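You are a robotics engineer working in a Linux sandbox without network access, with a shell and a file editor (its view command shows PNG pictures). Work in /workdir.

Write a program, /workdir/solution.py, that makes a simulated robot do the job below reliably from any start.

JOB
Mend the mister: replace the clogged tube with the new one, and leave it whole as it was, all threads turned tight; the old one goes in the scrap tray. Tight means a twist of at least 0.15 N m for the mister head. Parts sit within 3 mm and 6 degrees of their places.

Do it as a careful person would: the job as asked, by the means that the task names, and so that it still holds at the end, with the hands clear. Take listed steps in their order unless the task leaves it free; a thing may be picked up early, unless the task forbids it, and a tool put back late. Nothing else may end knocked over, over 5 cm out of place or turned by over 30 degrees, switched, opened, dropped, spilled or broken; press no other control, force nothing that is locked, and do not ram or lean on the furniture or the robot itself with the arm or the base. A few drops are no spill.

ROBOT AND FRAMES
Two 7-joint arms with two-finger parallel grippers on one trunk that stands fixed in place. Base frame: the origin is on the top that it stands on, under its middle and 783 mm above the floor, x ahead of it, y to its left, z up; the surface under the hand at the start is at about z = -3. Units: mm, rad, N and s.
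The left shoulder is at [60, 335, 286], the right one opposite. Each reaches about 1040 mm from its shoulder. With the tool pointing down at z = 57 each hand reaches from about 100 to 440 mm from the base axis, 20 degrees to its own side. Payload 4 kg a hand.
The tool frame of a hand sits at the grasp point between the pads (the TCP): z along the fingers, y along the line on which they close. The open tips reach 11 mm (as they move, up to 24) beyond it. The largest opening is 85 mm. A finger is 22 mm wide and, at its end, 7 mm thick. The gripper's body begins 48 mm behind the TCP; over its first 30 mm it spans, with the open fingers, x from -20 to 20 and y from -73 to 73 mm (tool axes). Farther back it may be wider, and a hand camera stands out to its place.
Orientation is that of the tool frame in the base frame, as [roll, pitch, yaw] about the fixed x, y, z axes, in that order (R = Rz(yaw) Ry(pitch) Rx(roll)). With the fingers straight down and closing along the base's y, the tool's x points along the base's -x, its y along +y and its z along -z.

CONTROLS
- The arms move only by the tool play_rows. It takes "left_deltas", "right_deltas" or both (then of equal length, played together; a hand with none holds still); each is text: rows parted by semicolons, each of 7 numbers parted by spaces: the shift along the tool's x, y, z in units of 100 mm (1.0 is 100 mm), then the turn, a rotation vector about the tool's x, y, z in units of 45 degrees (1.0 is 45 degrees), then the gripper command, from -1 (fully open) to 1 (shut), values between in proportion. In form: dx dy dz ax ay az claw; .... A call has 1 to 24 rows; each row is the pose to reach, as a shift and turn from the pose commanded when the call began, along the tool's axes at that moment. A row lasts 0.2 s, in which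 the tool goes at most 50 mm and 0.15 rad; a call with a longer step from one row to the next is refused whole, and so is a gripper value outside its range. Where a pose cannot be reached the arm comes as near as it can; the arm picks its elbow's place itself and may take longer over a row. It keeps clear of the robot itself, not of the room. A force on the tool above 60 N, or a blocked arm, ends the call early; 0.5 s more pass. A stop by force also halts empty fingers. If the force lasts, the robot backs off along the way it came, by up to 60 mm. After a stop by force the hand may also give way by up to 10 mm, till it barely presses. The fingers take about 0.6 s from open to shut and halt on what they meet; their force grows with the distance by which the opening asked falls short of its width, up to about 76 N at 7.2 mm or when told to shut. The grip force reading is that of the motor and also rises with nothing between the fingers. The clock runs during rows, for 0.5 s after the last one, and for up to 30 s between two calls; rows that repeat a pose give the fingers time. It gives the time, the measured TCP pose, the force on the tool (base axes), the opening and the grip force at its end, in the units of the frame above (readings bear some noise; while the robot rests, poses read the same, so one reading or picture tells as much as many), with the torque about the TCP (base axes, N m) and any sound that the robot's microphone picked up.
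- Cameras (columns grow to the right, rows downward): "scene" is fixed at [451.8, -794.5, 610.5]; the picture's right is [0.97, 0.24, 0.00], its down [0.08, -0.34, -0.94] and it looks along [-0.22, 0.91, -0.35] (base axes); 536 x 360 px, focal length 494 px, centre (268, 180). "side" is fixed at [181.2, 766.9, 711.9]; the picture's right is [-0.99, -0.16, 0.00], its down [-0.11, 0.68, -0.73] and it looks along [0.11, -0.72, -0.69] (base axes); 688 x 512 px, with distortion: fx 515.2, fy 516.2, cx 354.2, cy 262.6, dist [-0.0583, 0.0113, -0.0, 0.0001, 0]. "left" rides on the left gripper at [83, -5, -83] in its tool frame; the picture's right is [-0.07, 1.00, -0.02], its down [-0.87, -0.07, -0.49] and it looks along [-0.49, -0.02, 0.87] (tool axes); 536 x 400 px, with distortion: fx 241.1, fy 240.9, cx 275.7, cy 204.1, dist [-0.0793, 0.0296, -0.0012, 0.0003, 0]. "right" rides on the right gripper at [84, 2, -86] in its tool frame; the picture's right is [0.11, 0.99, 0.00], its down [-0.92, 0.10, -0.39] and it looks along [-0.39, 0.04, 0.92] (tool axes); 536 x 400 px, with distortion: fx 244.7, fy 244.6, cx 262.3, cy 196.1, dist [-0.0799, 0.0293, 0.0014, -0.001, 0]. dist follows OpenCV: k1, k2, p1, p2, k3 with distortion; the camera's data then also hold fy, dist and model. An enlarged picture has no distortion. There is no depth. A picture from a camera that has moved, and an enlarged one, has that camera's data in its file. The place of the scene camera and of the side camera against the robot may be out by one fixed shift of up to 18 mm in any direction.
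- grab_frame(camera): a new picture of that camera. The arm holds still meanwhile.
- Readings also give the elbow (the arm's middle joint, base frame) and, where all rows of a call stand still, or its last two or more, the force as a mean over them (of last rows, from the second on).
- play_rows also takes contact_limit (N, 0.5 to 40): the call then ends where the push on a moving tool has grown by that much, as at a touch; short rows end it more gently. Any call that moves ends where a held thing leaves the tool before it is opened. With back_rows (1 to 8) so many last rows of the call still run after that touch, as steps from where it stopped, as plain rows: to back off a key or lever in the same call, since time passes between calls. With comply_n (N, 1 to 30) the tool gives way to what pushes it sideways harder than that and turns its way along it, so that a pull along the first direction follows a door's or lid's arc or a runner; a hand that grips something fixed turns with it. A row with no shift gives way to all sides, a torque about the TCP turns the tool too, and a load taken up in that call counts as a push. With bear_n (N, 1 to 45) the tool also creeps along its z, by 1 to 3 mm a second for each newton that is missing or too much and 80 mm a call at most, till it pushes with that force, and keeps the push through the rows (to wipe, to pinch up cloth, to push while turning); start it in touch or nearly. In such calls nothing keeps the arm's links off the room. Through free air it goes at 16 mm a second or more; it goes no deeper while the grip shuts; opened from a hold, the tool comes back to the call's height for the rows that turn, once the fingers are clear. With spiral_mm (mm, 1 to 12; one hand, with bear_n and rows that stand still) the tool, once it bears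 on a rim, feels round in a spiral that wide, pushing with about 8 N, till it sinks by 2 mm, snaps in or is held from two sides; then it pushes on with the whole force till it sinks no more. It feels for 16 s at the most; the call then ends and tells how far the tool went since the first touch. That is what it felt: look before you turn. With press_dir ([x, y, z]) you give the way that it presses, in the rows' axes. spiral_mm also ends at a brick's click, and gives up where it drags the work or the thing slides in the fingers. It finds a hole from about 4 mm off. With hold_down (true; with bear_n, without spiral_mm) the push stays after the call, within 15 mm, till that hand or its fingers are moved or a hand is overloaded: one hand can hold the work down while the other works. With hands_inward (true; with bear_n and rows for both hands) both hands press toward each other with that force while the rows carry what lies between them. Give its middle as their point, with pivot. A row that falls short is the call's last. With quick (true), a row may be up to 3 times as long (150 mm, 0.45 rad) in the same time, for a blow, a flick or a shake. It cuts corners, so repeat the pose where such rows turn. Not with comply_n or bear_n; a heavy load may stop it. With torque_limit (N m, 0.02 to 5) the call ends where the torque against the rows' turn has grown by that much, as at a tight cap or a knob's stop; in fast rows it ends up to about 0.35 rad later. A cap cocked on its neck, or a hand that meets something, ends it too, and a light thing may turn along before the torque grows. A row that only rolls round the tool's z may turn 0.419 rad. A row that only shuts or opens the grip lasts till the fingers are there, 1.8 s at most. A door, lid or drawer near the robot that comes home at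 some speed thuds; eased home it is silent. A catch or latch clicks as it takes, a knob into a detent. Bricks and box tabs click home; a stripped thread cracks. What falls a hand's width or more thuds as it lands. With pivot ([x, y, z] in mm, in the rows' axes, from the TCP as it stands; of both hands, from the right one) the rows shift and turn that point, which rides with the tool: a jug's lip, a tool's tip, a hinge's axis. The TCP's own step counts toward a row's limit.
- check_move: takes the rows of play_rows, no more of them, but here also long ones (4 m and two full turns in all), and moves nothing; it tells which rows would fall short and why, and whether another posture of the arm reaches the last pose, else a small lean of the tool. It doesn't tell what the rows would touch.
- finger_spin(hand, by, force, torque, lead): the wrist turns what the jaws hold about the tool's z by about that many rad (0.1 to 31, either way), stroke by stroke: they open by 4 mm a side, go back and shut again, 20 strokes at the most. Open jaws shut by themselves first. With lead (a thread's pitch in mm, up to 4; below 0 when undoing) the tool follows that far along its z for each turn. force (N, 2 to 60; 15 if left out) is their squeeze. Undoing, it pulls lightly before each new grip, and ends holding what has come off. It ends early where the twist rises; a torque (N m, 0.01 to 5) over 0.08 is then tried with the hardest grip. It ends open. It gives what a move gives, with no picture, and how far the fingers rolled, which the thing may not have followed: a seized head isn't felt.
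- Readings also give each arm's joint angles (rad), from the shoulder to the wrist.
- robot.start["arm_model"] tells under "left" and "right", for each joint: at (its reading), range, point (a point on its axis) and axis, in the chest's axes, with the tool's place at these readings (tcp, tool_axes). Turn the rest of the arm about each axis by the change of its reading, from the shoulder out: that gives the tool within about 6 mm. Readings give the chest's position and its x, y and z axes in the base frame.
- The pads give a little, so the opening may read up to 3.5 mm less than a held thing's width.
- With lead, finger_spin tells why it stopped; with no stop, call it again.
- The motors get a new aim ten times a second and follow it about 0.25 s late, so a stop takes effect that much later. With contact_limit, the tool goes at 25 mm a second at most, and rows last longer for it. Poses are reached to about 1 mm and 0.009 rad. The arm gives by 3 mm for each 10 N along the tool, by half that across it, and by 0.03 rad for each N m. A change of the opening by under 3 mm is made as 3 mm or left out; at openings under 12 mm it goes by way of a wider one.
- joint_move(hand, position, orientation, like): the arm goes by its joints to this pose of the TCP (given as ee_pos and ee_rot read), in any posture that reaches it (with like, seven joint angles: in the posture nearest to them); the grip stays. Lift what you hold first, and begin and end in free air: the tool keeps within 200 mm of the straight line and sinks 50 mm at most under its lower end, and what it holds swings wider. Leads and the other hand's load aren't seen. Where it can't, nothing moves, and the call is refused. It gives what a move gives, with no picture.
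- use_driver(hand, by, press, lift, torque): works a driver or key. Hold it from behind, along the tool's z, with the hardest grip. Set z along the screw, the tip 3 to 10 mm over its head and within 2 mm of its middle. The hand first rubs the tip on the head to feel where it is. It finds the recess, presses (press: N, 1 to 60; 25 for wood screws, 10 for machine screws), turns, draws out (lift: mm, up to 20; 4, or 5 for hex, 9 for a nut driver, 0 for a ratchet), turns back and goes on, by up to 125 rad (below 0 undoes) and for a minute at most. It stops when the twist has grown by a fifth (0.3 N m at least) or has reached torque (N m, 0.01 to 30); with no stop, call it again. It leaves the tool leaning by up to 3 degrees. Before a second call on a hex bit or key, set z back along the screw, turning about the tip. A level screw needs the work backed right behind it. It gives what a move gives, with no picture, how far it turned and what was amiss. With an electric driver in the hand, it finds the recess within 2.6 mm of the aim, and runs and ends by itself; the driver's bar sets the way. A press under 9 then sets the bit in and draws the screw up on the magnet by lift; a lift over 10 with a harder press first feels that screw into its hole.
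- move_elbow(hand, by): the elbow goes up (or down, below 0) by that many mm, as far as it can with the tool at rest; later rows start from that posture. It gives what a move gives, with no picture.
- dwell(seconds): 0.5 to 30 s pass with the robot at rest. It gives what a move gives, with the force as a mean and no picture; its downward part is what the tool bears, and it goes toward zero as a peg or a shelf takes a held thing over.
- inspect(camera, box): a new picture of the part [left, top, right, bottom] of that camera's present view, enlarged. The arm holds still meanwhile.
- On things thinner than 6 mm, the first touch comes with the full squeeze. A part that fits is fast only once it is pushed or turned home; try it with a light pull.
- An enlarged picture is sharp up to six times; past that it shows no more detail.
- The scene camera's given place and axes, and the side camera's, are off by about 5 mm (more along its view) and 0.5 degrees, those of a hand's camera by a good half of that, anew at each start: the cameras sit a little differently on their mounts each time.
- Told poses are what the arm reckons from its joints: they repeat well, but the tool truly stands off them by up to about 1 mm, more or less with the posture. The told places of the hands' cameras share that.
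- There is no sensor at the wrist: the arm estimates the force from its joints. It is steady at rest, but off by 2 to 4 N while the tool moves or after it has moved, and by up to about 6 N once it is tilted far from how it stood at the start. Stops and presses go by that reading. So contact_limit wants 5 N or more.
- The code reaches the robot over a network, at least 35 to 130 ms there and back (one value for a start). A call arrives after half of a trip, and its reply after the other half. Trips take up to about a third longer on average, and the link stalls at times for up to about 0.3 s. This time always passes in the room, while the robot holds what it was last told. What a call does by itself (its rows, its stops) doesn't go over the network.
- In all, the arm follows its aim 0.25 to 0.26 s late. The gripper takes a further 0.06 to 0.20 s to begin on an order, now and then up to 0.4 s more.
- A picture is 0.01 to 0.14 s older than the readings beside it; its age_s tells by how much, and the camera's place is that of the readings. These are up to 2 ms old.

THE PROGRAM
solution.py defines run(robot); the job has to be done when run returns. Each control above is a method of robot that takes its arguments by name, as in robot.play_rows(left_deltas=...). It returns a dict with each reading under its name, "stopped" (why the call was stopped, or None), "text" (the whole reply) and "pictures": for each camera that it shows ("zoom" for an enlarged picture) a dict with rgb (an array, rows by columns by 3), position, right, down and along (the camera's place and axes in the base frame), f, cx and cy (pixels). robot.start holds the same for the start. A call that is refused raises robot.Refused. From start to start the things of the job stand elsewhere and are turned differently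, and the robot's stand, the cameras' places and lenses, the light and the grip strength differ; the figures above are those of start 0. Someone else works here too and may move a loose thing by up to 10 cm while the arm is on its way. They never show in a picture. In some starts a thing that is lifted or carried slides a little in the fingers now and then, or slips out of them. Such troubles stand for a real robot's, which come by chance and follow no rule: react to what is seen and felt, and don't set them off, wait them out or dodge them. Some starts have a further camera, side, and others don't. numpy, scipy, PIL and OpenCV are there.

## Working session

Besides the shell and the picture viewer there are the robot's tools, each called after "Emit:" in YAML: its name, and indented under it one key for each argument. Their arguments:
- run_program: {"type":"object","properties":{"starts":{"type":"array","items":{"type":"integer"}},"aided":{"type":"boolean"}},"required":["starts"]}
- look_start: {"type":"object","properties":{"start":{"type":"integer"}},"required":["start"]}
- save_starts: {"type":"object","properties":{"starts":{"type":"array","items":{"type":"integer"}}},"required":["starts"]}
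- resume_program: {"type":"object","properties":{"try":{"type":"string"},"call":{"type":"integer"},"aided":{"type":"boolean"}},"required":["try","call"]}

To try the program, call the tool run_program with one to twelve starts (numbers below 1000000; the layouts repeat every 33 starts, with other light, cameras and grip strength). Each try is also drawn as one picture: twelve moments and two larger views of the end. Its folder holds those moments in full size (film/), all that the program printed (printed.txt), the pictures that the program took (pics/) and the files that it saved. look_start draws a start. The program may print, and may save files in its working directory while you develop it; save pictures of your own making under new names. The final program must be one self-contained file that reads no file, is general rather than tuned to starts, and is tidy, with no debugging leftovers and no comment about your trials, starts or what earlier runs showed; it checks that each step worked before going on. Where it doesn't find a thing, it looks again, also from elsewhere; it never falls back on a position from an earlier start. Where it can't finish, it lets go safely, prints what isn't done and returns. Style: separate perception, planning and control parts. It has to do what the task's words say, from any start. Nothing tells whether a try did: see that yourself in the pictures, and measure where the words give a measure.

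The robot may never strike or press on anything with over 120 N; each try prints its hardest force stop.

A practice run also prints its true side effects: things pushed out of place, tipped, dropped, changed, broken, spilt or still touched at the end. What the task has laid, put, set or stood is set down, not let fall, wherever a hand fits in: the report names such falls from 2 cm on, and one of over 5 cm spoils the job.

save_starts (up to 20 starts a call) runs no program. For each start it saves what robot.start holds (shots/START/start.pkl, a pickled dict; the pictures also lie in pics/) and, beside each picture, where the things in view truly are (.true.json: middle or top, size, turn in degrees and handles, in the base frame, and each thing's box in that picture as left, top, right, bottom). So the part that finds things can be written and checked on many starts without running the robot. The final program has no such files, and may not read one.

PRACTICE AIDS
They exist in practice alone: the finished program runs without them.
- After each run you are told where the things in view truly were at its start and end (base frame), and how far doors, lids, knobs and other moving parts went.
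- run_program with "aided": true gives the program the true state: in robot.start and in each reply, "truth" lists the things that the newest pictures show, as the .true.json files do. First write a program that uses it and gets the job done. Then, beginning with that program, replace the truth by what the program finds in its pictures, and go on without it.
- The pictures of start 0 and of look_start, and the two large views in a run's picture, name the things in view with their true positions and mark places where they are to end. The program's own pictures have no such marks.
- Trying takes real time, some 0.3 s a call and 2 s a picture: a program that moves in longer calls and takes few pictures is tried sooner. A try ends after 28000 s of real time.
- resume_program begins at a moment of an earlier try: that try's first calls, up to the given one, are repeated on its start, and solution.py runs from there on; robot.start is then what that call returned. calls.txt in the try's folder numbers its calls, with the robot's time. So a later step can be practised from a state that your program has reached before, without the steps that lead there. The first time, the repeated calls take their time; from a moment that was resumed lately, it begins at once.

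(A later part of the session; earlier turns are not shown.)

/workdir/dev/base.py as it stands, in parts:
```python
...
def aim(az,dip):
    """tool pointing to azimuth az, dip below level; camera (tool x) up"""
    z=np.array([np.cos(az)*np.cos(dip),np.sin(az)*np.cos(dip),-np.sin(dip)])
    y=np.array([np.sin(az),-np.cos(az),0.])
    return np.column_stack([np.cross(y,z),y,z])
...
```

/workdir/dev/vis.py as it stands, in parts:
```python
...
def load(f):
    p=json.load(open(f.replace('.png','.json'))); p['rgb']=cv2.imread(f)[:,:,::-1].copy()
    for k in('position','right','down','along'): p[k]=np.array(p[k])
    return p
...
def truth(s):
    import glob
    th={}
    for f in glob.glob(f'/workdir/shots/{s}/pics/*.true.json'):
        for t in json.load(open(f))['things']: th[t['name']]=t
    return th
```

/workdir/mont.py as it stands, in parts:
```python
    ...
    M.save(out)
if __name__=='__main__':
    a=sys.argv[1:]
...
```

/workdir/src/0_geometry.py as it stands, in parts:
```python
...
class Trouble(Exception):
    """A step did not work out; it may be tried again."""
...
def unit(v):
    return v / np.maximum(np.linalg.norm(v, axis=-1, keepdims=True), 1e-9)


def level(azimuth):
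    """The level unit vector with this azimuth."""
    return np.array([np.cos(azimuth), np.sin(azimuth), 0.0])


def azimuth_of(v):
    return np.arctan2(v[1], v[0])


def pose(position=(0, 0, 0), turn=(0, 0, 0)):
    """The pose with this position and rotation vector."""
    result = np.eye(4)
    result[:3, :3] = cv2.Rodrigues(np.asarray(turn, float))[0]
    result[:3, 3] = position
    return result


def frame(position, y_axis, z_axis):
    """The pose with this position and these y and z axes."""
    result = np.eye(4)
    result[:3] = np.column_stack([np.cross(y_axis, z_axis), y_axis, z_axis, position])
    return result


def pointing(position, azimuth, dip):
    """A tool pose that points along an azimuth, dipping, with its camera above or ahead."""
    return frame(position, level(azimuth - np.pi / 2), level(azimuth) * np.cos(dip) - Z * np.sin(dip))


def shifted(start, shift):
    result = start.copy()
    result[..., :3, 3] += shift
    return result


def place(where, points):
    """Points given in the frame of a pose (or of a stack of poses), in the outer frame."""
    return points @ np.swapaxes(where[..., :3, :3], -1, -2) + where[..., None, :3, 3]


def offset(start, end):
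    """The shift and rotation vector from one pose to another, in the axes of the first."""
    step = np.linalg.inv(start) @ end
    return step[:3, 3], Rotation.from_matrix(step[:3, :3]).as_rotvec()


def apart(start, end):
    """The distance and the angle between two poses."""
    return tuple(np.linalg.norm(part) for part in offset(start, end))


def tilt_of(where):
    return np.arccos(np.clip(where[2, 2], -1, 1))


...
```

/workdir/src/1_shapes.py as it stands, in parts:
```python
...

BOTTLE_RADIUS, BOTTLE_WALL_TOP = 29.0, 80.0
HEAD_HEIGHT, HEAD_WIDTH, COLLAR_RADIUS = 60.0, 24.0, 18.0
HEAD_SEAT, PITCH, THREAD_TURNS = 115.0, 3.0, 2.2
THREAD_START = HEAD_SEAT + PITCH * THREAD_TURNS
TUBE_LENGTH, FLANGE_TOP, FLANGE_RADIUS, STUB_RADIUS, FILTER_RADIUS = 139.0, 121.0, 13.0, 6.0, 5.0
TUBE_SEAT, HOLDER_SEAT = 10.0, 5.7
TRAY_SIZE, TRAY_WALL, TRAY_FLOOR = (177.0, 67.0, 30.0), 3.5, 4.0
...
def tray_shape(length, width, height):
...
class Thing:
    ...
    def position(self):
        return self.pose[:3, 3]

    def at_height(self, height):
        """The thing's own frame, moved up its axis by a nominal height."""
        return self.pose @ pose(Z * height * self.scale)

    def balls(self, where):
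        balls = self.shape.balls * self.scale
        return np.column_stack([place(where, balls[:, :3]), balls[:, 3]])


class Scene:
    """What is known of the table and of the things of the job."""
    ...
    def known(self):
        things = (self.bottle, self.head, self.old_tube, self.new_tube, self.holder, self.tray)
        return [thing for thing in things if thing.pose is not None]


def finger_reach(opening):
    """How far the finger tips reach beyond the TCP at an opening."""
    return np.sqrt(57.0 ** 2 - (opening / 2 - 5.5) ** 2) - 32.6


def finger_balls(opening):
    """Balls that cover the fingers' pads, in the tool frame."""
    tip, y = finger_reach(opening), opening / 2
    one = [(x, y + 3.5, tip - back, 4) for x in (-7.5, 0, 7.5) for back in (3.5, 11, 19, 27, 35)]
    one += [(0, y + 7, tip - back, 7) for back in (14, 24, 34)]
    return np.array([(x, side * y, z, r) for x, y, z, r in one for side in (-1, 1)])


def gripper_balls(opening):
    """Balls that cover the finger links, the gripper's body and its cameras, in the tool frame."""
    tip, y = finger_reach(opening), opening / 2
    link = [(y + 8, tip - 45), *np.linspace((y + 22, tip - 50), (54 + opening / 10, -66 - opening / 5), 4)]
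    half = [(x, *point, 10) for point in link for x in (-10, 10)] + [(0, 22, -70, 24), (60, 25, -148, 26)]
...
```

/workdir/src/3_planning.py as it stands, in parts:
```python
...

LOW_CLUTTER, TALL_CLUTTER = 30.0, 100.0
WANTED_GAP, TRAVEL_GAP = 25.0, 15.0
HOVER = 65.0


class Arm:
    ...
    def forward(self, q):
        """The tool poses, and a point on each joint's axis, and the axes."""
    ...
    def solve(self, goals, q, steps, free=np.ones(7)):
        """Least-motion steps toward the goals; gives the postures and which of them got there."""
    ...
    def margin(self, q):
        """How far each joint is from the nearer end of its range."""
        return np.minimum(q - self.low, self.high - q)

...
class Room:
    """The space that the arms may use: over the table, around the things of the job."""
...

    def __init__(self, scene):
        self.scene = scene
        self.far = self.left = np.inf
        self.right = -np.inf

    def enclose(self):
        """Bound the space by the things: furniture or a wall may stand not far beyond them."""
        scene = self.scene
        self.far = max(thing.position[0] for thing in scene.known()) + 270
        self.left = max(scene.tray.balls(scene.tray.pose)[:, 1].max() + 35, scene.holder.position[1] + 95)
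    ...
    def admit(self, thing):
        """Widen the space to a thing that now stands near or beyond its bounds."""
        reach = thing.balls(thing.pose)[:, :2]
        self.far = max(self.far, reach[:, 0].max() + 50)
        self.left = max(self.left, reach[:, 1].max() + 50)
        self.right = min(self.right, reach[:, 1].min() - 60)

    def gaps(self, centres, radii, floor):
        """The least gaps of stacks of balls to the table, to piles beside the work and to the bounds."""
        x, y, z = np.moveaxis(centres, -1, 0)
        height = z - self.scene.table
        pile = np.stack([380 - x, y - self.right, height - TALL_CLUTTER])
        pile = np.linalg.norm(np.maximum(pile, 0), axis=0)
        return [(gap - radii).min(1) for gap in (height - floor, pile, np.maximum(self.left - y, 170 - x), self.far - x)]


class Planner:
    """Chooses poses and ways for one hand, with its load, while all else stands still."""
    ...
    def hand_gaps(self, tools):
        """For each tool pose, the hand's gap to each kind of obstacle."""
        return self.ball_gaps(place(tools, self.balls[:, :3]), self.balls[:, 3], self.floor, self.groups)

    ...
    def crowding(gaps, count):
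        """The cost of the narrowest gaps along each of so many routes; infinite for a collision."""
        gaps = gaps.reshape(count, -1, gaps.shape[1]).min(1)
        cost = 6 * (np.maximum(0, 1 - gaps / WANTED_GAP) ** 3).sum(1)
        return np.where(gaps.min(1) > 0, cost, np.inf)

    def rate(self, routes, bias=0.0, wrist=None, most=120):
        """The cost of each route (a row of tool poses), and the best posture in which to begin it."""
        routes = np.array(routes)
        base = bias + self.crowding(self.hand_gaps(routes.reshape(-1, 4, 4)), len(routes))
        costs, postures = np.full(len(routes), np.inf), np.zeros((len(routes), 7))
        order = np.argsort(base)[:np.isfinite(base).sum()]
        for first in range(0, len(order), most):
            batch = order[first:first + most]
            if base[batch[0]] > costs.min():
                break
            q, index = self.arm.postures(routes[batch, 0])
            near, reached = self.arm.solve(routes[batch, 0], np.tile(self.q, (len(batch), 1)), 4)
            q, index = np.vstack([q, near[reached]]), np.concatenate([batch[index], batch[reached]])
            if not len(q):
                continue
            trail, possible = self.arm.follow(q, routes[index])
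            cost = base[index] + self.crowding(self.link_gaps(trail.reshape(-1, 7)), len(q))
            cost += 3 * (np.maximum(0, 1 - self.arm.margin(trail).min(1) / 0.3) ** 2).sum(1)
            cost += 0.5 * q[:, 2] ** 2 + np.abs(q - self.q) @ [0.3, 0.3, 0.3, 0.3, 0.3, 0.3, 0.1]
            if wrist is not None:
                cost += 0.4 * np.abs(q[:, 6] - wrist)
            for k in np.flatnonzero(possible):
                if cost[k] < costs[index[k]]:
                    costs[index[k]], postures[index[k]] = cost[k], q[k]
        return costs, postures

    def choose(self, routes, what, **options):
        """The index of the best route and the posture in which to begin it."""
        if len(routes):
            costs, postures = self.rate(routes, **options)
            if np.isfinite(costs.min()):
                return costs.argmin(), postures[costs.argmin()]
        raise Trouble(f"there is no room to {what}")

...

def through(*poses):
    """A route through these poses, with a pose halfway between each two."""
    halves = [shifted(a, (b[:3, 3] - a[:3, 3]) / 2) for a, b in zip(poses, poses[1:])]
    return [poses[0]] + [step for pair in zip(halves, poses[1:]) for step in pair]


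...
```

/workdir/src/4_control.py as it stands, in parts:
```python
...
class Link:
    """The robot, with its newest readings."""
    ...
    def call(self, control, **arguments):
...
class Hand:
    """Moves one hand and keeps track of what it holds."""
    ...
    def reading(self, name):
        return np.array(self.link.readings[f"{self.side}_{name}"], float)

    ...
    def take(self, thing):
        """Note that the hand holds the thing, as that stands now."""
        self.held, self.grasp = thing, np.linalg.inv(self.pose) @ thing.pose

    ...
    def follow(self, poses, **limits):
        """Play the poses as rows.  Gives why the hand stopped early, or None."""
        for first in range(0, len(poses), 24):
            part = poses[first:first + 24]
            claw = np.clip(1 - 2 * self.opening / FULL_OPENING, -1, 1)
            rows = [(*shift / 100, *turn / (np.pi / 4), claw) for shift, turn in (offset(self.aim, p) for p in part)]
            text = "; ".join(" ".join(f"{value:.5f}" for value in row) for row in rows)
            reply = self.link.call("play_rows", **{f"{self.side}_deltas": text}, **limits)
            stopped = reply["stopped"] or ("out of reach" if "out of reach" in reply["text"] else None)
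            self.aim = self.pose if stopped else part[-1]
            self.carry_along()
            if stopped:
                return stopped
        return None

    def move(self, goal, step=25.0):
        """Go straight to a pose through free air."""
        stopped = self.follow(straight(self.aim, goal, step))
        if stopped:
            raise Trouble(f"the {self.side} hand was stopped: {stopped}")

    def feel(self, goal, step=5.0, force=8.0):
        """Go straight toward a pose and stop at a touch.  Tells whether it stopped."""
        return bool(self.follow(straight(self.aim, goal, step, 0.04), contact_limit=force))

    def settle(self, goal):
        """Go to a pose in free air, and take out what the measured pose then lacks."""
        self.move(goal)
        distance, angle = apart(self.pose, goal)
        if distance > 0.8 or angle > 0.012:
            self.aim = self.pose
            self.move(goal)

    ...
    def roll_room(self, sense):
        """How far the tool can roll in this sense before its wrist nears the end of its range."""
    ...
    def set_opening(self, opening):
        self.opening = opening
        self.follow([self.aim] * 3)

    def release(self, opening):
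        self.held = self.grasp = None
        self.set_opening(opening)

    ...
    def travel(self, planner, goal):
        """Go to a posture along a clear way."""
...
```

```bash
cd /workdir && cat > src/5_job.py <<'E'

# =================================================================== the job

ATTEMPTS = 5
HEAD_OPENING, STUB_OPENING = 46.0, 32.0
STOP_TWIST, FINAL_TWIST = 0.45, 0.6


class Job:
    """The steps of the repair.  Each begins from what is seen and held, so it can be tried again."""

    def __init__(self, robot):
        self.link = Link(robot)
        self.left, self.right = Hand(self.link, "left"), Hand(self.link, "right")
        self.scene = Scene()
        self.room = Room(self.scene, self.left.pose)
        self.eyes = Eyes(self.link, self.scene, self.left, self.right)

    # ---- going, looking and gripping

    def plan(self, hand, **options):
        return Planner(self.room, hand, self.right if hand is self.left else self.left, **options)

    def go(self, hand, choices, what, wrist=None, **options):
        """Take the hand to the beginning of the best of these (route, cost) choices, and give that route."""
        route, posture = self.plan(hand, **options).choose(choices, what, wrist)
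        hand.travel(self.plan(hand), posture)
        hand.settle(route[0])
        return route

    def seek(self, thing):
        """Find a thing, from where the hands are or else from other places."""
        places = lookouts(thing, self.scene.table, self.left.held)
        while not self.eyes.locate(thing):
            if not places:
                raise Trouble(f"the {thing.name} is not to be seen")
            try:
                self.go(self.left, places.pop(0), "look")
            except Trouble:
                continue
        self.room.admit(thing)

    def reach(self, hand, thing, choices, what, **options):
        """Go before a thing, following it if it has been moved; gives the route as the thing stands now."""
        for _ in range(ATTEMPTS):
            route, before = self.go(hand, choices(), what, **options), thing.pose
            self.seek(thing)
            route = thing.pose @ np.linalg.inv(before) @ route
            distance, angle = apart(hand.pose, route[0])
            if distance < 12 and angle < 0.2:
                hand.settle(route[0])
                return route
        raise Trouble(f"the {thing.name} does not stay in its place")

    def grip(self, hand, thing, choices, width, closed=0.0, **options):
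        """Close the fingers on a thing of this width; gives the route: hover, grip and what follows."""
        opening = hand.opening
        route = self.reach(hand, thing, choices, f"grip the {thing.name}", **options)
        hand.feel(route[1])
        if apart(hand.pose, route[1])[0] < 4:
            hand.set_opening(closed)
            if abs(hand.width - width) < 4.5:
                hand.take(thing)
                return route
            hand.set_opening(opening)
        hand.move(route[0])
        raise Trouble(f"the fingers missed the {thing.name}")

    def bring(self, choices, what, target=None, **options):
        """Carry the held thing to the beginning of the best of these routes of its own; gives the tool's route."""
        left = self.left
        for _ in range(ATTEMPTS):
            grasp = left.grasp

            def tool_choices():
                return [(np.array(route) @ np.linalg.inv(grasp), cost) for route, cost in choices()]

            if target:
                route = self.reach(left, target, tool_choices, what, **options)
            else:
                route = self.go(left, tool_choices(), what, **options)
            self.eyes.check_grasp(left)
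            route = route @ grasp @ np.linalg.inv(left.grasp)
            if apart(grasp, left.grasp)[1] < 0.15:
                left.settle(route[0])
                return route
        raise Trouble(f"the {left.held.name} does not stay still in the fingers")

    def set_down(self, goal, beyond):
        """Lower the held thing to a tool pose and on until it touches.  Gives how far above the pose that was."""
        left = self.left
        if not left.feel(shifted(goal, 6 * Z)):
            left.feel(shifted(goal, -beyond * Z), step=1.2, force=6)
        return left.height - goal[2, 3]

    def let_go(self, opening):
        """Open the left hand and draw it clear."""
        left = self.left
        left.release(opening)
        left.move(shifted(backed(left.aim, 25), (HOVER - 25) * Z))

    # ---- the steps

    def find_things(self):
        scene = self.scene
        self.go(self.right, right_lookout(scene.table), "look at the table")
        self.go(self.left, lookouts(scene.bottle, scene.table, None)[0], "look at the table")
        for thing in (scene.bottle, scene.head, scene.holder, scene.new_tube, scene.tray):
            self.seek(thing)
        self.eyes.map_table()
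        self.room.enclose()

    def hold_bottle(self):
        scene, right = self.scene, self.right
        bottle = scene.bottle
        width = 2 * BOTTLE_RADIUS * scene.scale
        self.grip(right, bottle, lambda: bottle_grips(bottle), width, closed=width - 6, ignore=[bottle, scene.head])
        self.eyes.measure_bottle(right)

    def grip_head(self, wrist=None):
        scene = self.scene
        self.left.set_opening(HEAD_OPENING)
        return self.grip(self.left, scene.head, lambda: shroud_grips(scene.head), HEAD_WIDTH * scene.scale,
                         wrist=wrist, ignore=[scene.head, scene.bottle, scene.old_tube, scene.new_tube])

    def regrip_head(self, sense):
        """Take a new grip on the head, half a turn back from this sense of turning."""
        left, head = self.left, self.scene.head
        rise = 21 * head.scale + 12
        left.release(HEAD_OPENING)
        left.move(backed(left.aim, rise))
        left.roll(-sense * np.pi, 0.38)
        missed = left.feel(backed(left.aim, -rise))
        if not missed:
            left.set_opening(0)
        if missed or abs(left.width - HEAD_WIDTH * head.scale) > 4.5:
            self.let_go(HEAD_OPENING)
            raise Trouble("the fingers missed the mister head")
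        left.take(head)

    def unscrew_head(self):
        left, scene = self.left, self.scene
        if left.held is not scene.head:
            self.seek(scene.head)
            if not scene.on_axis(scene.head, scene.bottle):
                return
            self.grip_head(wrist=2.6)
        turned = 0.0
        while turned < (THREAD_TURNS + 2) * TURN:
            stroke = left.roll_room(-1)
            left.roll(-stroke, 0.2, PITCH * scene.scale)
            turned += max(stroke, 1)
            seat = left.aim
            if turned > TURN and not left.feel(backed(seat, 9), step=1.5, force=6) and not left.feel(backed(seat, 50)):
                return
            left.move(seat)
            self.regrip_head(-1)
        raise Trouble("the mister head does not come off")

    def park_head(self):
        left, scene = self.left, self.scene
        if left.held is not scene.head:
            self.unscrew_head()
        if left.held is scene.head:
            route = self.bring(lambda: parking_places(scene), "stand the mister head")
            self.set_down(route[1], 8)
            self.let_go(HEAD_OPENING)
        self.seek(scene.old_tube)

    def pick_tube(self, tube, leans):
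        """Take a tube by its stub, with one of these leans (each with a cost), and lift it clear."""
        left, scene = self.left, self.scene
        self.seek(tube)
        left.set_opening(STUB_OPENING)
        route = self.grip(left, tube, lambda: tube_picks(tube, leans), 2 * STUB_RADIUS * tube.scale,
                          ignore=[tube] + [home for home in (scene.bottle, scene.holder) if scene.on_axis(tube, home)])
        if left.feel(route[2], force=12):
            left.feel(route[1])
            self.let_go(STUB_OPENING)
            raise Trouble(f"the {tube.name} is caught")

    def scrap_old_tube(self):
        left, scene = self.left, self.scene
        tube, tray = scene.old_tube, scene.tray
        if left.held is not tube:
            self.seek(tube)
            if scene.in_tray(tube):
                return
            leans = {}
            for lean in np.radians([65, 50, 38, -38, -50, -65]):
                grasp = np.linalg.inv(stub_grip(tube, lean))
                lays = [(np.array(route) @ stub_grip(tube, lean), cost) for route, cost in tray_lays(tray, tube, grasp)]
                leans[lean] = self.plan(left, opening=LAY_OPENING, load=(tube, grasp)).rate(lays)[0].min()
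            self.pick_tube(tube, leans)
        route = self.bring(lambda: tray_lays(tray, tube, left.grasp), "lay the tube in the tray", tray, opening=LAY_OPENING)
        self.set_down(route[1], 1)
        self.let_go(LAY_OPENING)
        self.seek(tube)
        if not scene.in_tray(tube):
            raise Trouble("the clogged tube does not lie in the tray")

    def fit_new_tube(self):
        left, scene = self.left, self.scene
        tube, bottle = scene.new_tube, scene.bottle
        if left.held is not tube:
            self.seek(tube)
            if scene.seated(tube, TUBE_SEAT):
                return
            self.pick_tube(tube, {lean: 3 * abs(lean) for lean in np.radians([0, 20, -20, 40, -40, 65, -65, 90])})
        route = self.bring(lambda: insertions(bottle, TUBE_SEAT, NECK_TOP + 14), "put the tube in", ignore=[bottle])
        if self.set_down(route[1], 3) > 4:
            left.move(route[0])
            raise Trouble("the new tube does not go into the bottle")
        self.let_go(STUB_OPENING)
        self.seek(tube)
        if not scene.seated(tube, TUBE_SEAT):
            raise Trouble("the new tube does not sit in the neck")

    def twist(self):
        """The twist between the two hands about the bottle's axis, in the sense of tightening."""
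        return (self.left.reading("moment")[2] - self.right.reading("moment")[2]) / 2

    def run_head_down(self):
        """Turn the head in, stroke by stroke and slowly toward the thread's end, until the twist rises."""
        left, scene = self.left, self.scene
        turned, slack = 0.0, self.twist()
        while turned < (THREAD_TURNS + 2) * TURN:
            if left.roll_room(1) < 0.15:
                self.regrip_head(1)
                slack = self.twist()
            ahead = (scene.height_on(scene.head, scene.bottle) - HEAD_SEAT) / PITCH * TURN - 3.5
            step = 0.13 if ahead > 0.5 else 0.04
            stroke = min(left.roll_room(1), 23 * step, max(ahead, 0.92))
            if left.roll(stroke, step, PITCH * scene.scale, torque_limit=STOP_TWIST) or self.twist() - slack > STOP_TWIST:
                for _ in range(10):
                    if self.twist() - slack > FINAL_TWIST:
                        return
                    left.roll(0.02, 0.015)
            turned += stroke
        raise Trouble("the mister head does not come tight")

    def screw_head_on(self):
        left, scene = self.left, self.scene
        head, bottle = scene.head, scene.bottle
        if left.held is not head:
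            self.seek(head)
            on_neck = scene.on_axis(head, bottle)
            route = self.grip_head(wrist=-2.6 if on_neck else None)
            if not on_neck:
                left.move(route[0])
        if not scene.on_axis(head, bottle):
            route = self.bring(lambda: insertions(bottle, THREAD_START, TUBE_SEAT + TUBE_LENGTH + 10), "put the head on",
                               wrist=-2.6, ignore=[bottle, scene.new_tube])
            if self.set_down(route[1], 4) > 3.5:
                left.move(route[0])
                raise Trouble("the mister head does not go onto the neck")
        self.run_head_down()
        self.let_go(HEAD_OPENING)
        self.seek(head)
        if not scene.seated(head, HEAD_SEAT):
            self.unscrew_head()
            raise Trouble("the mister head came tight before it was home")

    def clear_hands(self):
        right = self.right
        if right.held:
            right.release(FULL_OPENING)
            right.move(shifted(right.aim, 8 * Z - HOVER * level(azimuth_of(right.aim[:3, 2]))), step=12)

    def give_up(self):
        """Put down what the left hand holds, and take both hands clear."""
        left, scene = self.left, self.scene
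        try:
            if left.held:
                self.let_go(left.width + 20)
            self.clear_hands()
        except Trouble as trouble:
            print(f"The hands are not clear: {trouble}.")


def run(robot):
    job = Job(robot)
    steps = [("find the things", job.find_things),
             ("hold the bottle", job.hold_bottle),
             ("take the head off", job.park_head),
             ("put the clogged tube in the scrap tray", job.scrap_old_tube),
             ("put the new tube in", job.fit_new_tube),
             ("screw the head on tight", job.screw_head_on),
             ("let go of the bottle", job.clear_hands)]
    for number, (name, step) in enumerate(steps):
        for _ in range(ATTEMPTS):
            try:
                step()
                break
            except Trouble as trouble:
                print(f"Trying to {name}: {trouble}.")
        else:
            job.give_up()
            print("Not done: " + "; ".join(name for name, _ in steps[number:]) + ".")
            return
    print("Done: the new tube is in, the head is tight and the clogged tube lies in the scrap tray.")
E
python - <<'E'
import re
p='/workdir/src/3_planning.py'; s=open(p).read()
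# room
s=s.replace('''    def __init__(self, scene):
        self.scene = scene
        self.far = self.left = np.inf
        self.right = -np.inf

    def enclose(self):
        """Bound the space by the things: furniture or a wall may stand not far beyond them."""
        scene = self.scene
''','''    def __init__(self, scene, left_start):
        self.scene, self.unseen = scene, UNSEEN_HEIGHT
        self.far, self.left, self.right = np.inf, max(left_start[1, 3], LOOKOUT[1]) + 130, -np.inf

    def enclose(self):
        """Bound the space by the things: furniture or a wall may stand not far beyond them."""
        scene, self.unseen = self.scene, 0.0
''')
s=s.replace("height = z - self.scene.table\n","height = z - self.scene.table - self.unseen\n")
s=s.replace("LOW_CLUTTER, TALL_CLUTTER = 30.0, 100.0","LOW_CLUTTER, TALL_CLUTTER, UNSEEN_HEIGHT = 30.0, 100.0, 205.0")
s=s.replace("HOVER = 65.0\n","HOVER, LAY_OPENING = 65.0, 24.0\nLOOKOUT = np.array([290.0, 260.0, 0.0])\n")
s=s.replace('''    def rate(self, routes, bias=0.0, wrist=None, most=120):
        """The cost of each route (a row of tool poses), and the best posture in which to begin it."""
        routes = np.array(routes)
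        base = bias + self.crowding(self.hand_gaps(routes.reshape(-1, 4, 4)), len(routes))
''','''    def rate(self, choices, wrist=None, most=120):
        """The whole cost of each (route of tool poses, cost) choice, and the best posture in which to begin it."""
        routes = np.array([with_stages(route) for route, _ in choices])
        base = [cost for _, cost in choices] + self.crowding(self.hand_gaps(routes.reshape(-1, 4, 4)), len(routes))
''')
s=s.replace('''    def choose(self, routes, what, **options):
        """The index of the best route and the posture in which to begin it."""
        if len(routes):
            costs, postures = self.rate(routes, **options)
            if np.isfinite(costs.min()):
                return costs.argmin(), postures[costs.argmin()]
''','''    def choose(self, choices, what, wrist=None):
        """The best route and the posture in which to begin it, with the last joint near `wrist` if that is given."""
        choices = list(choices)
        if choices:
            costs, postures = self.rate(choices, wrist)
            if np.isfinite(costs.min()):
                return np.array(choices[costs.argmin()][0]), postures[costs.argmin()]
''')
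i=s.index("def through(*poses):")
s=s[:i]+'''def with_stages(route):
    """A route of shifts, with two more poses between each two of its own."""
    return [route[0]] + [shifted(a, (b[:3, 3] - a[:3, 3]) * k / 3) for a, b in zip(route, route[1:]) for k in (1, 2, 3)]


def backed(tool, distance):
    return tool @ pose(-Z * distance)


def spins(where, count):
    """A pose turned about its own z in so many even steps."""
    return [where @ pose(turn=Z * TURN * k / count) for k in range(count)]


def right_lookout(table):
    """Choices for the right hand to look along the table, ready to go for the bottle."""
    return [([pointing((300, y, table + 305), np.radians(100), np.radians(25))], -y / 100) for y in (-40, -90, -140)]


def lookouts(thing, table, load):
    """Sets of choices for the left hand to look down on where a thing was, and on the table around."""
    centre = LOOKOUT if thing.pose is None else thing.position * (1, 1, 0)
    sets = []
    for shift, height in (((0, 0), 335), ((0, 110), 335), ((-70, 0), 290), ((0, -130), 335), ((90, 0), 290)):
        spot = centre + (*shift, table + height + (60 if load else 0))
        sets.append([([pointing(spot + near * unit(LOOKOUT - centre), azimuth, np.pi / 2)], 4 * abs(azimuth) + near / 20)
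                     for azimuth in np.radians(np.arange(-90, 91, 30)) for near in (0, 50, 100)])
    return sets


def bottle_grips(bottle):
    """Side grips on the bottle, nearly level so that the head can swing past the hand's camera."""
    for azimuth, dip in product(np.radians(np.arange(55, 141, 5)), np.radians([12, 14, 16])):
        grip = pointing(bottle.position + Z * (BOTTLE_WALL_TOP * bottle.scale - 10) - 6 * level(azimuth), azimuth, dip)
        cost = abs(backed(grip, 300)[0, 3] - 240) / 100 + 25 * (dip - np.radians(12))
        yield [shifted(grip, 8 * Z - HOVER * level(azimuth)), grip], cost


def shroud_grips(head):
    """The two grips from above on the head's flat sides, over its axis."""
    for side in (-1, 1):
        grip = head.pose @ frame(Z * ((HEAD_HEIGHT - 21) * head.scale + finger_reach(HEAD_WIDTH)), side * Y, -Z)
        yield [backed(grip, HOVER), grip], 0.0


def parking_places(scene):
    """Routes for the head down onto bare table, away from where the hand has still to work."""
    others = np.vstack([thing.balls(thing.pose)[:, :2] for thing in (scene.holder, scene.tray)])
    spots = scene.bare_spots
    room = cdist(spots[:, :2], others).min(1)
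    from_bottle = np.linalg.norm(spots - scene.bottle.position, axis=1)
    costs = (np.maximum(0, 170 - room) / 45) ** 2 + (np.maximum(0, 110 - from_bottle) / 25) ** 2 + from_bottle / 150
    costs += np.maximum(0, scene.bottle.position[1] - spots[:, 1]) / 40
    for k in np.argsort(costs)[:120]:
        for stand in spins(pose(spots[k]), 8):
            yield [shifted(stand, 45 * Z), stand], costs[k]


def stub_grip(tube, lean):
    """A grip on a tube's stub, as a tool pose in its frame; a positive lean turns the camera toward its tip."""
    along = -Z * np.cos(lean) - X * np.sin(lean)
    tips = Z * (FLANGE_TOP * tube.scale + 3.0 + 11 * abs(np.sin(lean))) - X * 5 * np.sin(lean)
    return frame(tips - along * finger_reach(2 * STUB_RADIUS), -Y, along)


def tube_picks(tube, leans):
    """Routes that take a standing or lying tube by its stub and lift it clear."""
    standing = tilt_of(tube.pose) < 0.5
    lift = tube.pose[:3, 2] * (NECK_TOP - TUBE_SEAT + 18) * tube.scale if standing else Z * HOVER
    for spin, (lean, cost) in product(spins(tube.pose, 24), leans.items()):
        grip = spin @ stub_grip(tube, lean)
        if np.isfinite(cost) and grip[2, 2] < -0.35:
            yield [backed(grip, HOVER), grip, shifted(grip, lift)], cost


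def tray_lays(tray, tube, grasp):
    """Routes for a tube down into the tray, tip first and nearly level, with the hand above it."""
    room, length = tray.shape.size[0] - 2 * TRAY_WALL, TUBE_LENGTH * tube.scale
    hand_up = pose(turn=-Z * azimuth_of(-grasp[2, :3]))
    for end, slope, roll in product((0, np.pi), np.radians([5, 8, 11, 14, 18]), np.radians([0, -15, 15, -30, 30])):
        heading = level(azimuth_of(tray.pose[:3, 0]) + end)
        tip = tray.position - heading * (room / 2 - min(10, (room - length) / 2))
        tip += Z * (TRAY_FLOOR + FILTER_RADIUS * tube.scale + 2)
        lay = frame(tip, np.cross(heading, Z), heading * np.cos(slope) + Z * np.sin(slope)) @ pose(turn=Z * roll) @ hand_up
        yield [shifted(lay, HOVER * Z), lay], 60 * slope ** 2 + abs(roll)


def insertions(bottle, seat, above):
    """Routes down the bottle's axis from one nominal height to another, turned any way round."""
    return [([start, end], 0.0) for start, end in zip(spins(bottle.at_height(above), 24), spins(bottle.at_height(seat), 24))]

'''
open(p,'w').write(s)
p='/workdir/src/1_shapes.py'; s=open(p).read()
s=s.replace("BOTTLE_RADIUS, BOTTLE_WALL_TOP = 29.0, 80.0","BOTTLE_RADIUS, BOTTLE_WALL_TOP, NECK_TOP = 29.0, 80.0, 128.0")
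s=s.replace('''        return [thing for thing in things if thing.pose is not None]
''','''        return [thing for thing in things if thing.pose is not None]

    def height_on(self, thing, home):
        """The nominal height of a thing's origin in the frame of the bottle or holder."""
        return offset(home.pose, thing.pose)[0][2] / self.scale

    def on_axis(self, thing, home):
        """Whether a thing stands on or in the bottle or holder."""
        relative = np.linalg.inv(home.pose) @ thing.pose
        return np.hypot(*relative[:2, 3]) < 22 and tilt_of(relative) < 0.5 and relative[2, 3] < (NECK_TOP + 8) * self.scale

    def seated(self, thing, seat):
        """Whether a thing sits straight on the bottle, at the nominal height of its seat."""
        relative = np.linalg.inv(self.bottle.at_height(NECK_TOP)) @ thing.at_height(NECK_TOP - seat)
        return np.linalg.norm(relative[:3, 3]) < 3 and tilt_of(relative) < np.radians(6)

    def in_tray(self, tube):
        ends = place(np.linalg.inv(self.tray.pose) @ tube.pose, np.outer([0, TUBE_LENGTH * tube.scale], Z))
        return (np.abs(ends) < self.tray.shape.size * (0.5, 0.5, 1)).all()
''')
open(p,'w').write(s)
E
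cat > dev/stub.py <<'E'

# ===== truth-fed perception (development)
import pickle, time
class Eyes:
    RECORD = True
    def __init__(self, link, scene, left, right):
        self.link, self.scene, self.left, self.right = link, scene, left, right
        self.count = 0
        self.names = {'mister bottle': scene.bottle, 'mister head': scene.head, 'new tube': scene.new_tube, 'clogged tube': scene.old_tube, 'tube holder': scene.holder, 'scrap tray': scene.tray}
        self.fixed = [c for c in ('scene', 'side') if c in link.robot.start['pictures']]
        self.stamp = None

    def look(self, thing):
        if self.stamp is not self.link.readings:
            self.truth, self.pics = {}, {}
            for cam in ['left', 'right'] + self.fixed:
                r = self.link.call('grab_frame', camera=cam)
                self.pics[cam] = r['pictures'].get(cam)
                self.truth.update({t['name']: t for t in r['truth']})
            self.stamp = self.link.readings
            if self.RECORD:
                self.count += 1
                pics = {c: dict(p, rgb=cv2.imencode('.png', p['rgb'])[1]) for c, p in self.pics.items()}
                pickle.dump(dict(thing=thing.name, pics=pics, truth=self.truth, readings={k: v for k, v in self.link.readings.items() if k not in ('pictures', 'truth')},
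                                 held=self.left.held and self.left.held.name, grasp=self.left.grasp, holding=bool(self.right.held),
                                 belief={t.name: t.pose for t in self.scene.known()}), open('look%03d.pkl' % self.count, 'wb'))
        return next((self.truth[n] for n, t in self.names.items() if t is thing and n in self.truth), None)

    def pose_of(self, thing, t):
        scene = self.scene
        c, yaw, tilt = np.array(t['centre'], float), np.radians(t['yaw']), np.radians(t['tilt'])
        if 'pose' in t:
            return t['pose']
        if thing in (scene.bottle, scene.holder):
            return pose((*c[:2], scene.table))
        if thing is scene.tray:
            if thing.pose is not None and np.cos(yaw - azimuth_of(thing.pose[:3, 0])) < 0:
                yaw += np.pi
            return pose((*c[:2], scene.table), Z * yaw)
        if thing is scene.head:
            if tilt > 0.1: print('HEAD TILTED', t)
            where = pose(c, Z * (yaw + np.pi)) @ pose(np.array([-14.75, 0, -30]) * thing.scale)
            if np.hypot(*(where[:2, 3] - scene.bottle.position[:2])) < 3:
                where[:2, 3] = scene.bottle.position[:2]
            return where
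        if tilt < 0.2:
            return pose(c - Z * TUBE_LENGTH / 2 * thing.scale)
        if thing.pose is not None and level(yaw) @ thing.pose[:3, 2] < 0:
            yaw += np.pi
        axis = level(yaw) * np.cos(0.07) + Z * np.sin(0.07)
        return frame(c - axis * TUBE_LENGTH / 2 * thing.scale - 4 * Z, np.cross(level(yaw), Z), axis)

    def locate(self, thing):
        scene = self.scene
        t = self.look(thing)
        if t is None:
            return False
        if thing is scene.bottle:
            scene.scale, scene.table = t['size'][2] / 128, t['foot_top_z'][0]
        if thing is scene.tray and thing.pose is None:
            thing.shape = tray_shape(*t['size'])
        for n, other in self.names.items():
            if n in self.truth and other is not self.left.held and (other is thing or other.pose is not None) and not (other is self.right.held):
                new = self.pose_of(other, self.truth[n])
                if other.pose is not None and apart(other.pose, new)[0] > 8:
                    print('  t', self.link.readings['t'], n, 'moved', np.round(new[:3, 3] - other.position), 'tilt', self.truth[n]['tilt'])
                other.pose = new
        return True

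    def map_table(self):
        b = self.scene.bottle.position
        self.scene.bare_spots = np.array([(x, y, self.scene.table) for x in np.arange(130, 390, 20.) for y in np.arange(b[1] - 30, self.scene.tray.position[1] + 60, 20.)])

    def measure_bottle(self, hand):
        bottle = self.scene.bottle
        t = self.look(bottle)
        bottle.pose = self.pose_of(bottle, t)
        hand.take(bottle)
        self.locate(self.scene.head)

    def check_grasp(self, hand):
        thing = hand.held
        t = self.look(thing)
        if t and self.RECORD:
            c = place(thing.pose, np.array([[14.75, 0, 30] if thing is self.scene.head else [0, 0, TUBE_LENGTH / 2]]) * thing.scale)[0]
            print('  held', thing.name, 'off', np.round(t['centre'] - c, 1), 'tilt', t['tilt'], round(np.degrees(tilt_of(thing.pose))))
E
cat > dev/log.py <<'E'

# ===== call log (development)
_call = Link.call
def _logged(self, control, **arguments):
    f = open('log.txt', 'a')
    self.n = getattr(self, 'n', 0) + 1
    import inspect as _i
    who = [fr.function for fr in _i.stack(0)[1:9] if fr.function not in ('follow', '_logged', 'run', '<module>', '<lambda>', '<listcomp>', '<dictcomp>', 'main')][:4]
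    try:
        r = _call(self, control, **arguments)
    except Trouble as e:
        print(self.n, control, who, 'REFUSED', e, file=f); self.n -= 1; raise
    if control not in ('grab_frame', 'inspect'):
        h = arguments.get('hand') or ('left' if 'left_deltas' in arguments else 'right')
        o = 'right' if h == 'left' else 'left'
        extra = {k: (v.count(';') + 1 if isinstance(v, str) else v) for k, v in arguments.items() if k not in ('like', 'position', 'orientation', 'hand')}
        notes = [l for l in r['text'].split('\n') if not l.startswith(('left', 'right', 'chest', 't:'))]
        print(self.n, 't', r['t'], control[:5], '<'.join(who), list(extra.values()), h[0].upper(), r[h + '_ee_pos'], 'F', r[h + '_contact_force'], 'Mz', r[h + '_moment'][2], r[o + '_moment'][2],
              'w', r[h + '_grip_width'], 'q', np.round(r[h + '_joint angles'], 1).tolist(), r['stopped'] or '', notes or '', file=f)
    else:
        print(self.n, control, arguments, file=open('looks.txt', 'a'))
    return r
Link.call = _logged
E
cat > build.sh <<'E'
#!/bin/bash
# build.sh stub|dev|final [extra files]
cd /workdir; m=$1; shift
case $m in
 stub) cat src/0_*.py src/1_*.py dev/stub.py src/3_*.py src/4_*.py src/5_*.py dev/log.py "$@";;
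 dev) cat src/[0-9]_*.py dev/log.py dev/rec.py "$@";;
 final) cat src/[0-9]_*.py;;
esac > ${OUT:-solution.py}
E
chmod +x build.sh; python - <<'E'
import sys,json
sys.path.insert(0,'/workdir/dev')
from vis import truth
for s in (2,5,16,21,22,28,35,38):
    t=truth(s); print(s,t.get('scrap'),t.get('scrap tray'))
E
```

```text
2 {'name': 'scrap', 'top': [202.0, 367.0, 3.0], 'size': [175.0, 64.0], 'yaw': -86.0} None
5 {'name': 'scrap', 'top': [154.0, 427.0, -4.0], 'size': [181.0, 60.0], 'yaw': -90.0} None
16 {'name': 'scrap', 'top': [237.0, 279.0, -3.0], 'size': [169.0, 58.0], 'yaw': -92.0} None
21 {'name': 'scrap', 'top': [203.0, 306.0, -3.0], 'size': [163.0, 63.0], 'yaw': -79.0} None
22 {'name': 'scrap', 'top': [113.0, 582.0, 1.0], 'size': [167.0, 61.0], 'yaw': -83.0} None
28 {'name': 'scrap', 'top': [181.0, 291.0, -3.0], 'size': [165.0, 57.0], 'yaw': -82.0} None
35 {'name': 'scrap', 'top': [202.0, 367.0, 3.0], 'size': [175.0, 64.0], 'yaw': -86.0} {'name': 'scrap tray', 'centre': [202.0, 367.0, 15.0], 'size': [182.0, 71.0, 31.0], 'yaw': -86.0, 'tilt': 0, 'foot_top_z': [-1.0, 31.0], 'box': [180, 32, 289, 81]}
38 {'name': 'scrap', 'top': [154.0, 427.0, -4.0], 'size': [181.0, 60.0], 'yaw': -90.0} None
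```

```bash
cd /workdir && cat > dev/fake.py <<'E'
"""Kinematic stand-in for the robot: tests planning and the job's logic on saved layouts."""
import os
os.environ['OMP_NUM_THREADS']=os.environ['OPENBLAS_NUM_THREADS']='1'
import sys,pickle,time,subprocess,importlib.util,traceback,numpy as np
sys.path.insert(0,'/workdir/dev')
from vis import truth
from scipy.spatial.transform import Rotation
def module():
    f=f'/tmp/sol_{os.getpid()}.py'
    subprocess.run(['/workdir/build.sh','stub'],env=dict(os.environ,OUT=f))
    spec=importlib.util.spec_from_file_location('S',f); S=importlib.util.module_from_spec(spec); spec.loader.exec_module(S); S.Eyes.RECORD=False
    return S
S=module(); pose=S.pose; Z=S.Z
class Fake:
    class Refused(Exception): pass
    def __init__(s,n,move=None):
        d=pickle.load(open(f'/workdir/shots/{n}/start.pkl','rb')); t=truth(n); d['pictures']={}
        s.start=d; s.t=0; s.arm={h:S.Arm(d,h) for h in('left','right')}
        s.q={h:np.array(d[h+'_joint angles']) for h in s.arm}; s.w={h:85. for h in s.arm}
        s.aim={h:s.tool(h) for h in s.arm}; d.update(s.reply())
        s.s=k=t['mister bottle']['size'][2]/128; z=t['mister bottle']['foot_top_z'][0]; s.z=z
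        xy={'b':np.array(t['mister bottle']['centre'][:2]),'h':np.array(t['tube holder']['centre'][:2]),'t':np.array(t['scrap']['top'][:2])}
        yaw=np.radians(t['scrap']['yaw']); s.size=[t['scrap']['size'][0]+7,t['scrap']['size'][1]+7,30]
        if move is not None:
            r=np.random.default_rng(move*100+n)
            for _ in range(200):
                new=dict(xy); w=r.choice(list('bht')); new[w]=xy[w]+r.uniform(40,100)*S.level(r.uniform(0,7))[:2]
                out=lambda p:np.linalg.norm(np.maximum(0,np.abs((p-new['t'])@pose(turn=Z*yaw)[:2,:2])-np.array(s.size[:2])/2))
                if np.linalg.norm(new['b']-new['h'])>75 and out(new['b'])>45 and out(new['h'])>35 and out(np.array([60,330]))>70 and new['t'][1]<xy['t'][1]+20 and new['b'][1]>xy['b'][1]-40 and np.linalg.norm(new[w]-[60,330])>120: xy=new;break
        s.xy=xy
        B=pose((*xy['b'],z)); H=pose((*xy['h'],z)); s.thread=0.
        s.P={'mister bottle':B,'tube holder':H,'scrap tray':pose((*xy['t'],z),Z*yaw),'mister head':B@pose(Z*115*k,Z*np.radians(t['mister head']['yaw']+180+(move or 0)*77)),
             'clogged tube':B@pose(Z*10*k),'new tube':H@pose(Z*5.7*k)}
        s.held=None; s.swings=0
    def tool(s,h): return s.arm[h].forward(s.q[h][None])[0][0]
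    def reply(s,stopped=None,text=''):
        r={'t':round(s.t,1),'stopped':stopped,'text':text}
        for h in s.arm:
            T=s.tool(h); m=max(0,-(getattr(s,'thread',0) or 0))*14*(s.held=='mister head' if hasattr(s,'held') else 0)
            r.update({h+'_ee_pos':T[:3,3].round(1).tolist(),h+'_ee_rot':Rotation.from_matrix(T[:3,:3]).as_euler('xyz'),h+'_joint angles':s.q[h],h+'_grip_width':round(s.w[h],1),h+'_contact_force':0,h+'_moment':[0,0,round(m if h=='left' else -m,2)]})
        return r
    def grab_frame(s,camera):
        return dict(pictures={},truth=[dict(name=n,pose=P.copy(),centre=P[:3,3],yaw=0,tilt=0,size=s.size if 'tray' in n else [0,0,128*s.s],foot_top_z=[s.z]) for n,P in s.P.items() if n!='clogged tube' or s.thread is None])
    def joint_move(s,hand,position,orientation,like):
        s.t+=np.abs(s.q[hand]-like).max()/0.3; s.q[hand]=np.array(like); s.aim[hand]=s.tool(hand); s.swings+=1
        if hand=='left' and s.held: s.P[s.held]=s.tool(hand)@s.grasp
        return s.reply()
    def play_rows(s,left_deltas=None,right_deltas=None,contact_limit=None,torque_limit=None,**k):
        h='left' if left_deltas else 'right'; rows=np.array([[float(v) for v in r.split()] for r in (left_deltas or right_deltas).split(';')])
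        A=prev=s.aim[h]; s.t+=.6; goals=[A@pose(r[:3]*100,r[3:6]*np.pi/4) for r in rows]
        for g in goals:
            d,a=S.offset(prev,g); prev=g
            if np.linalg.norm(d)>50 or np.linalg.norm(a)>(0.419 if np.linalg.norm(a[:2])<1e-3 else 0.15): raise s.Refused('long step')
        for r,g in zip(rows,goals):
            s.t+=.2; q,ok=s.arm[h].solve(g[None],s.q[h][None],8)
            if not ok[0] or s.arm[h].margin(q).min()<0: s.aim[h]=s.tool(h); return s.reply(text='out of reach')
            if h=='left' and s.held:
                new=g@s.grasp; d,a=S.offset(s.P[s.held],new); B=s.P['mister bottle']; rel=np.linalg.inv(B)@new; over=np.hypot(*rel[:2,3])<5
                if s.held=='mister head' and s.thread is not None:
                    if d[2]>0.9: return s.reply('touch')
                    s.thread+=a[2]
                    if s.thread>2.2*S.TURN+0.01: s.thread=None
                    elif s.thread<-0.03 and torque_limit: s.q[h]=q[0]; s.aim[h]=g; s.P[s.held]=new; return s.reply('torque')
                elif contact_limit and d[2]<0 and rel[2,3]<(121.6*s.s if s.held=='mister head' else 10*s.s)*over-.1:
                    if s.held=='mister head' and over: s.thread=2.2*S.TURN
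                    return s.reply('touch')
                s.P[s.held]=new
            s.q[h]=q[0]; s.aim[h]=g; w=(1-r[6])/2*85
            if h=='right': s.w[h]=max(w,58*s.s); continue
            if s.held and w>s.w[h]:
                if s.held=='clogged tube': s.drop=S.place(s.P[s.held],np.array([[0,0,120*s.s]]))[0,2]-s.z-4-13*s.s
                s.held=None
            if not s.held:
                s.w[h]=w
                for n,z,wd in(('mister head',50,24),('clogged tube',135,12),('new tube',135,12)):
                    if w<wd and np.linalg.norm(S.place(s.P[n],np.array([[0,0,z*s.s]]))[0]-g[:3,3])<30:
                        s.held=n; s.grasp=np.linalg.inv(g)@s.P[n]; s.w[h]=wd*s.s
                        if 'tube' in n: s.leans=getattr(s,'leans',[])+[int(round(np.degrees(np.arctan2(-s.grasp[0,2],-s.grasp[2,2]))))]
                        break
        return s.reply()
def one(a):
    import io,contextlib
    n,move=a
    os.makedirs(f'/tmp/fake/{n}_{move}',exist_ok=True); os.chdir(f'/tmp/fake/{n}_{move}'); open('log.txt','w')
    f=Fake(n,move); t=time.process_time(); out=io.StringIO()
    with contextlib.redirect_stdout(out):
        try: S.run(f)
        except Exception: print(traceback.format_exc()[-900:])
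    lines=list(dict.fromkeys(l for l in out.getvalue().split('\n') if l and not l.startswith(('Done','Not done'))))
    return f"{n} {move} {'ok' if 'Done' in out.getvalue() else 'FAIL '+str({k:v.round().tolist() for k,v in f.xy.items()})} t={f.t:.0f} cpu={time.process_time()-t:.0f} swings={f.swings} leans={getattr(f,'leans',0)} drop={getattr(f,'drop',-1):.0f} "+'\n    '.join(lines)
if __name__=='__main__':
    from multiprocessing import Pool
    ns=eval(sys.argv[1]); moves=eval(sys.argv[2]) if len(sys.argv)>2 else [None]
    with Pool(2) as p:
        for r in p.imap(one,[(n,m) for m in moves for n in ns]): print(r,flush=True)
E
python dev/fake.py "[0,3]"
```

```text
0 None FAIL {'b': [310.0, 132.0], 'h': [378.0, 268.0], 't': [297.0, 335.0]} t=0 cpu=0 swings=0 leans=0 drop=-1 Trying to find the things: there is no room to look at the table.
3 None FAIL {'b': [340.0, 193.0], 'h': [283.0, 321.0], 't': [188.0, 323.0]} t=0 cpu=0 swings=0 leans=0 drop=-1 Trying to find the things: there is no room to look at the table.
```

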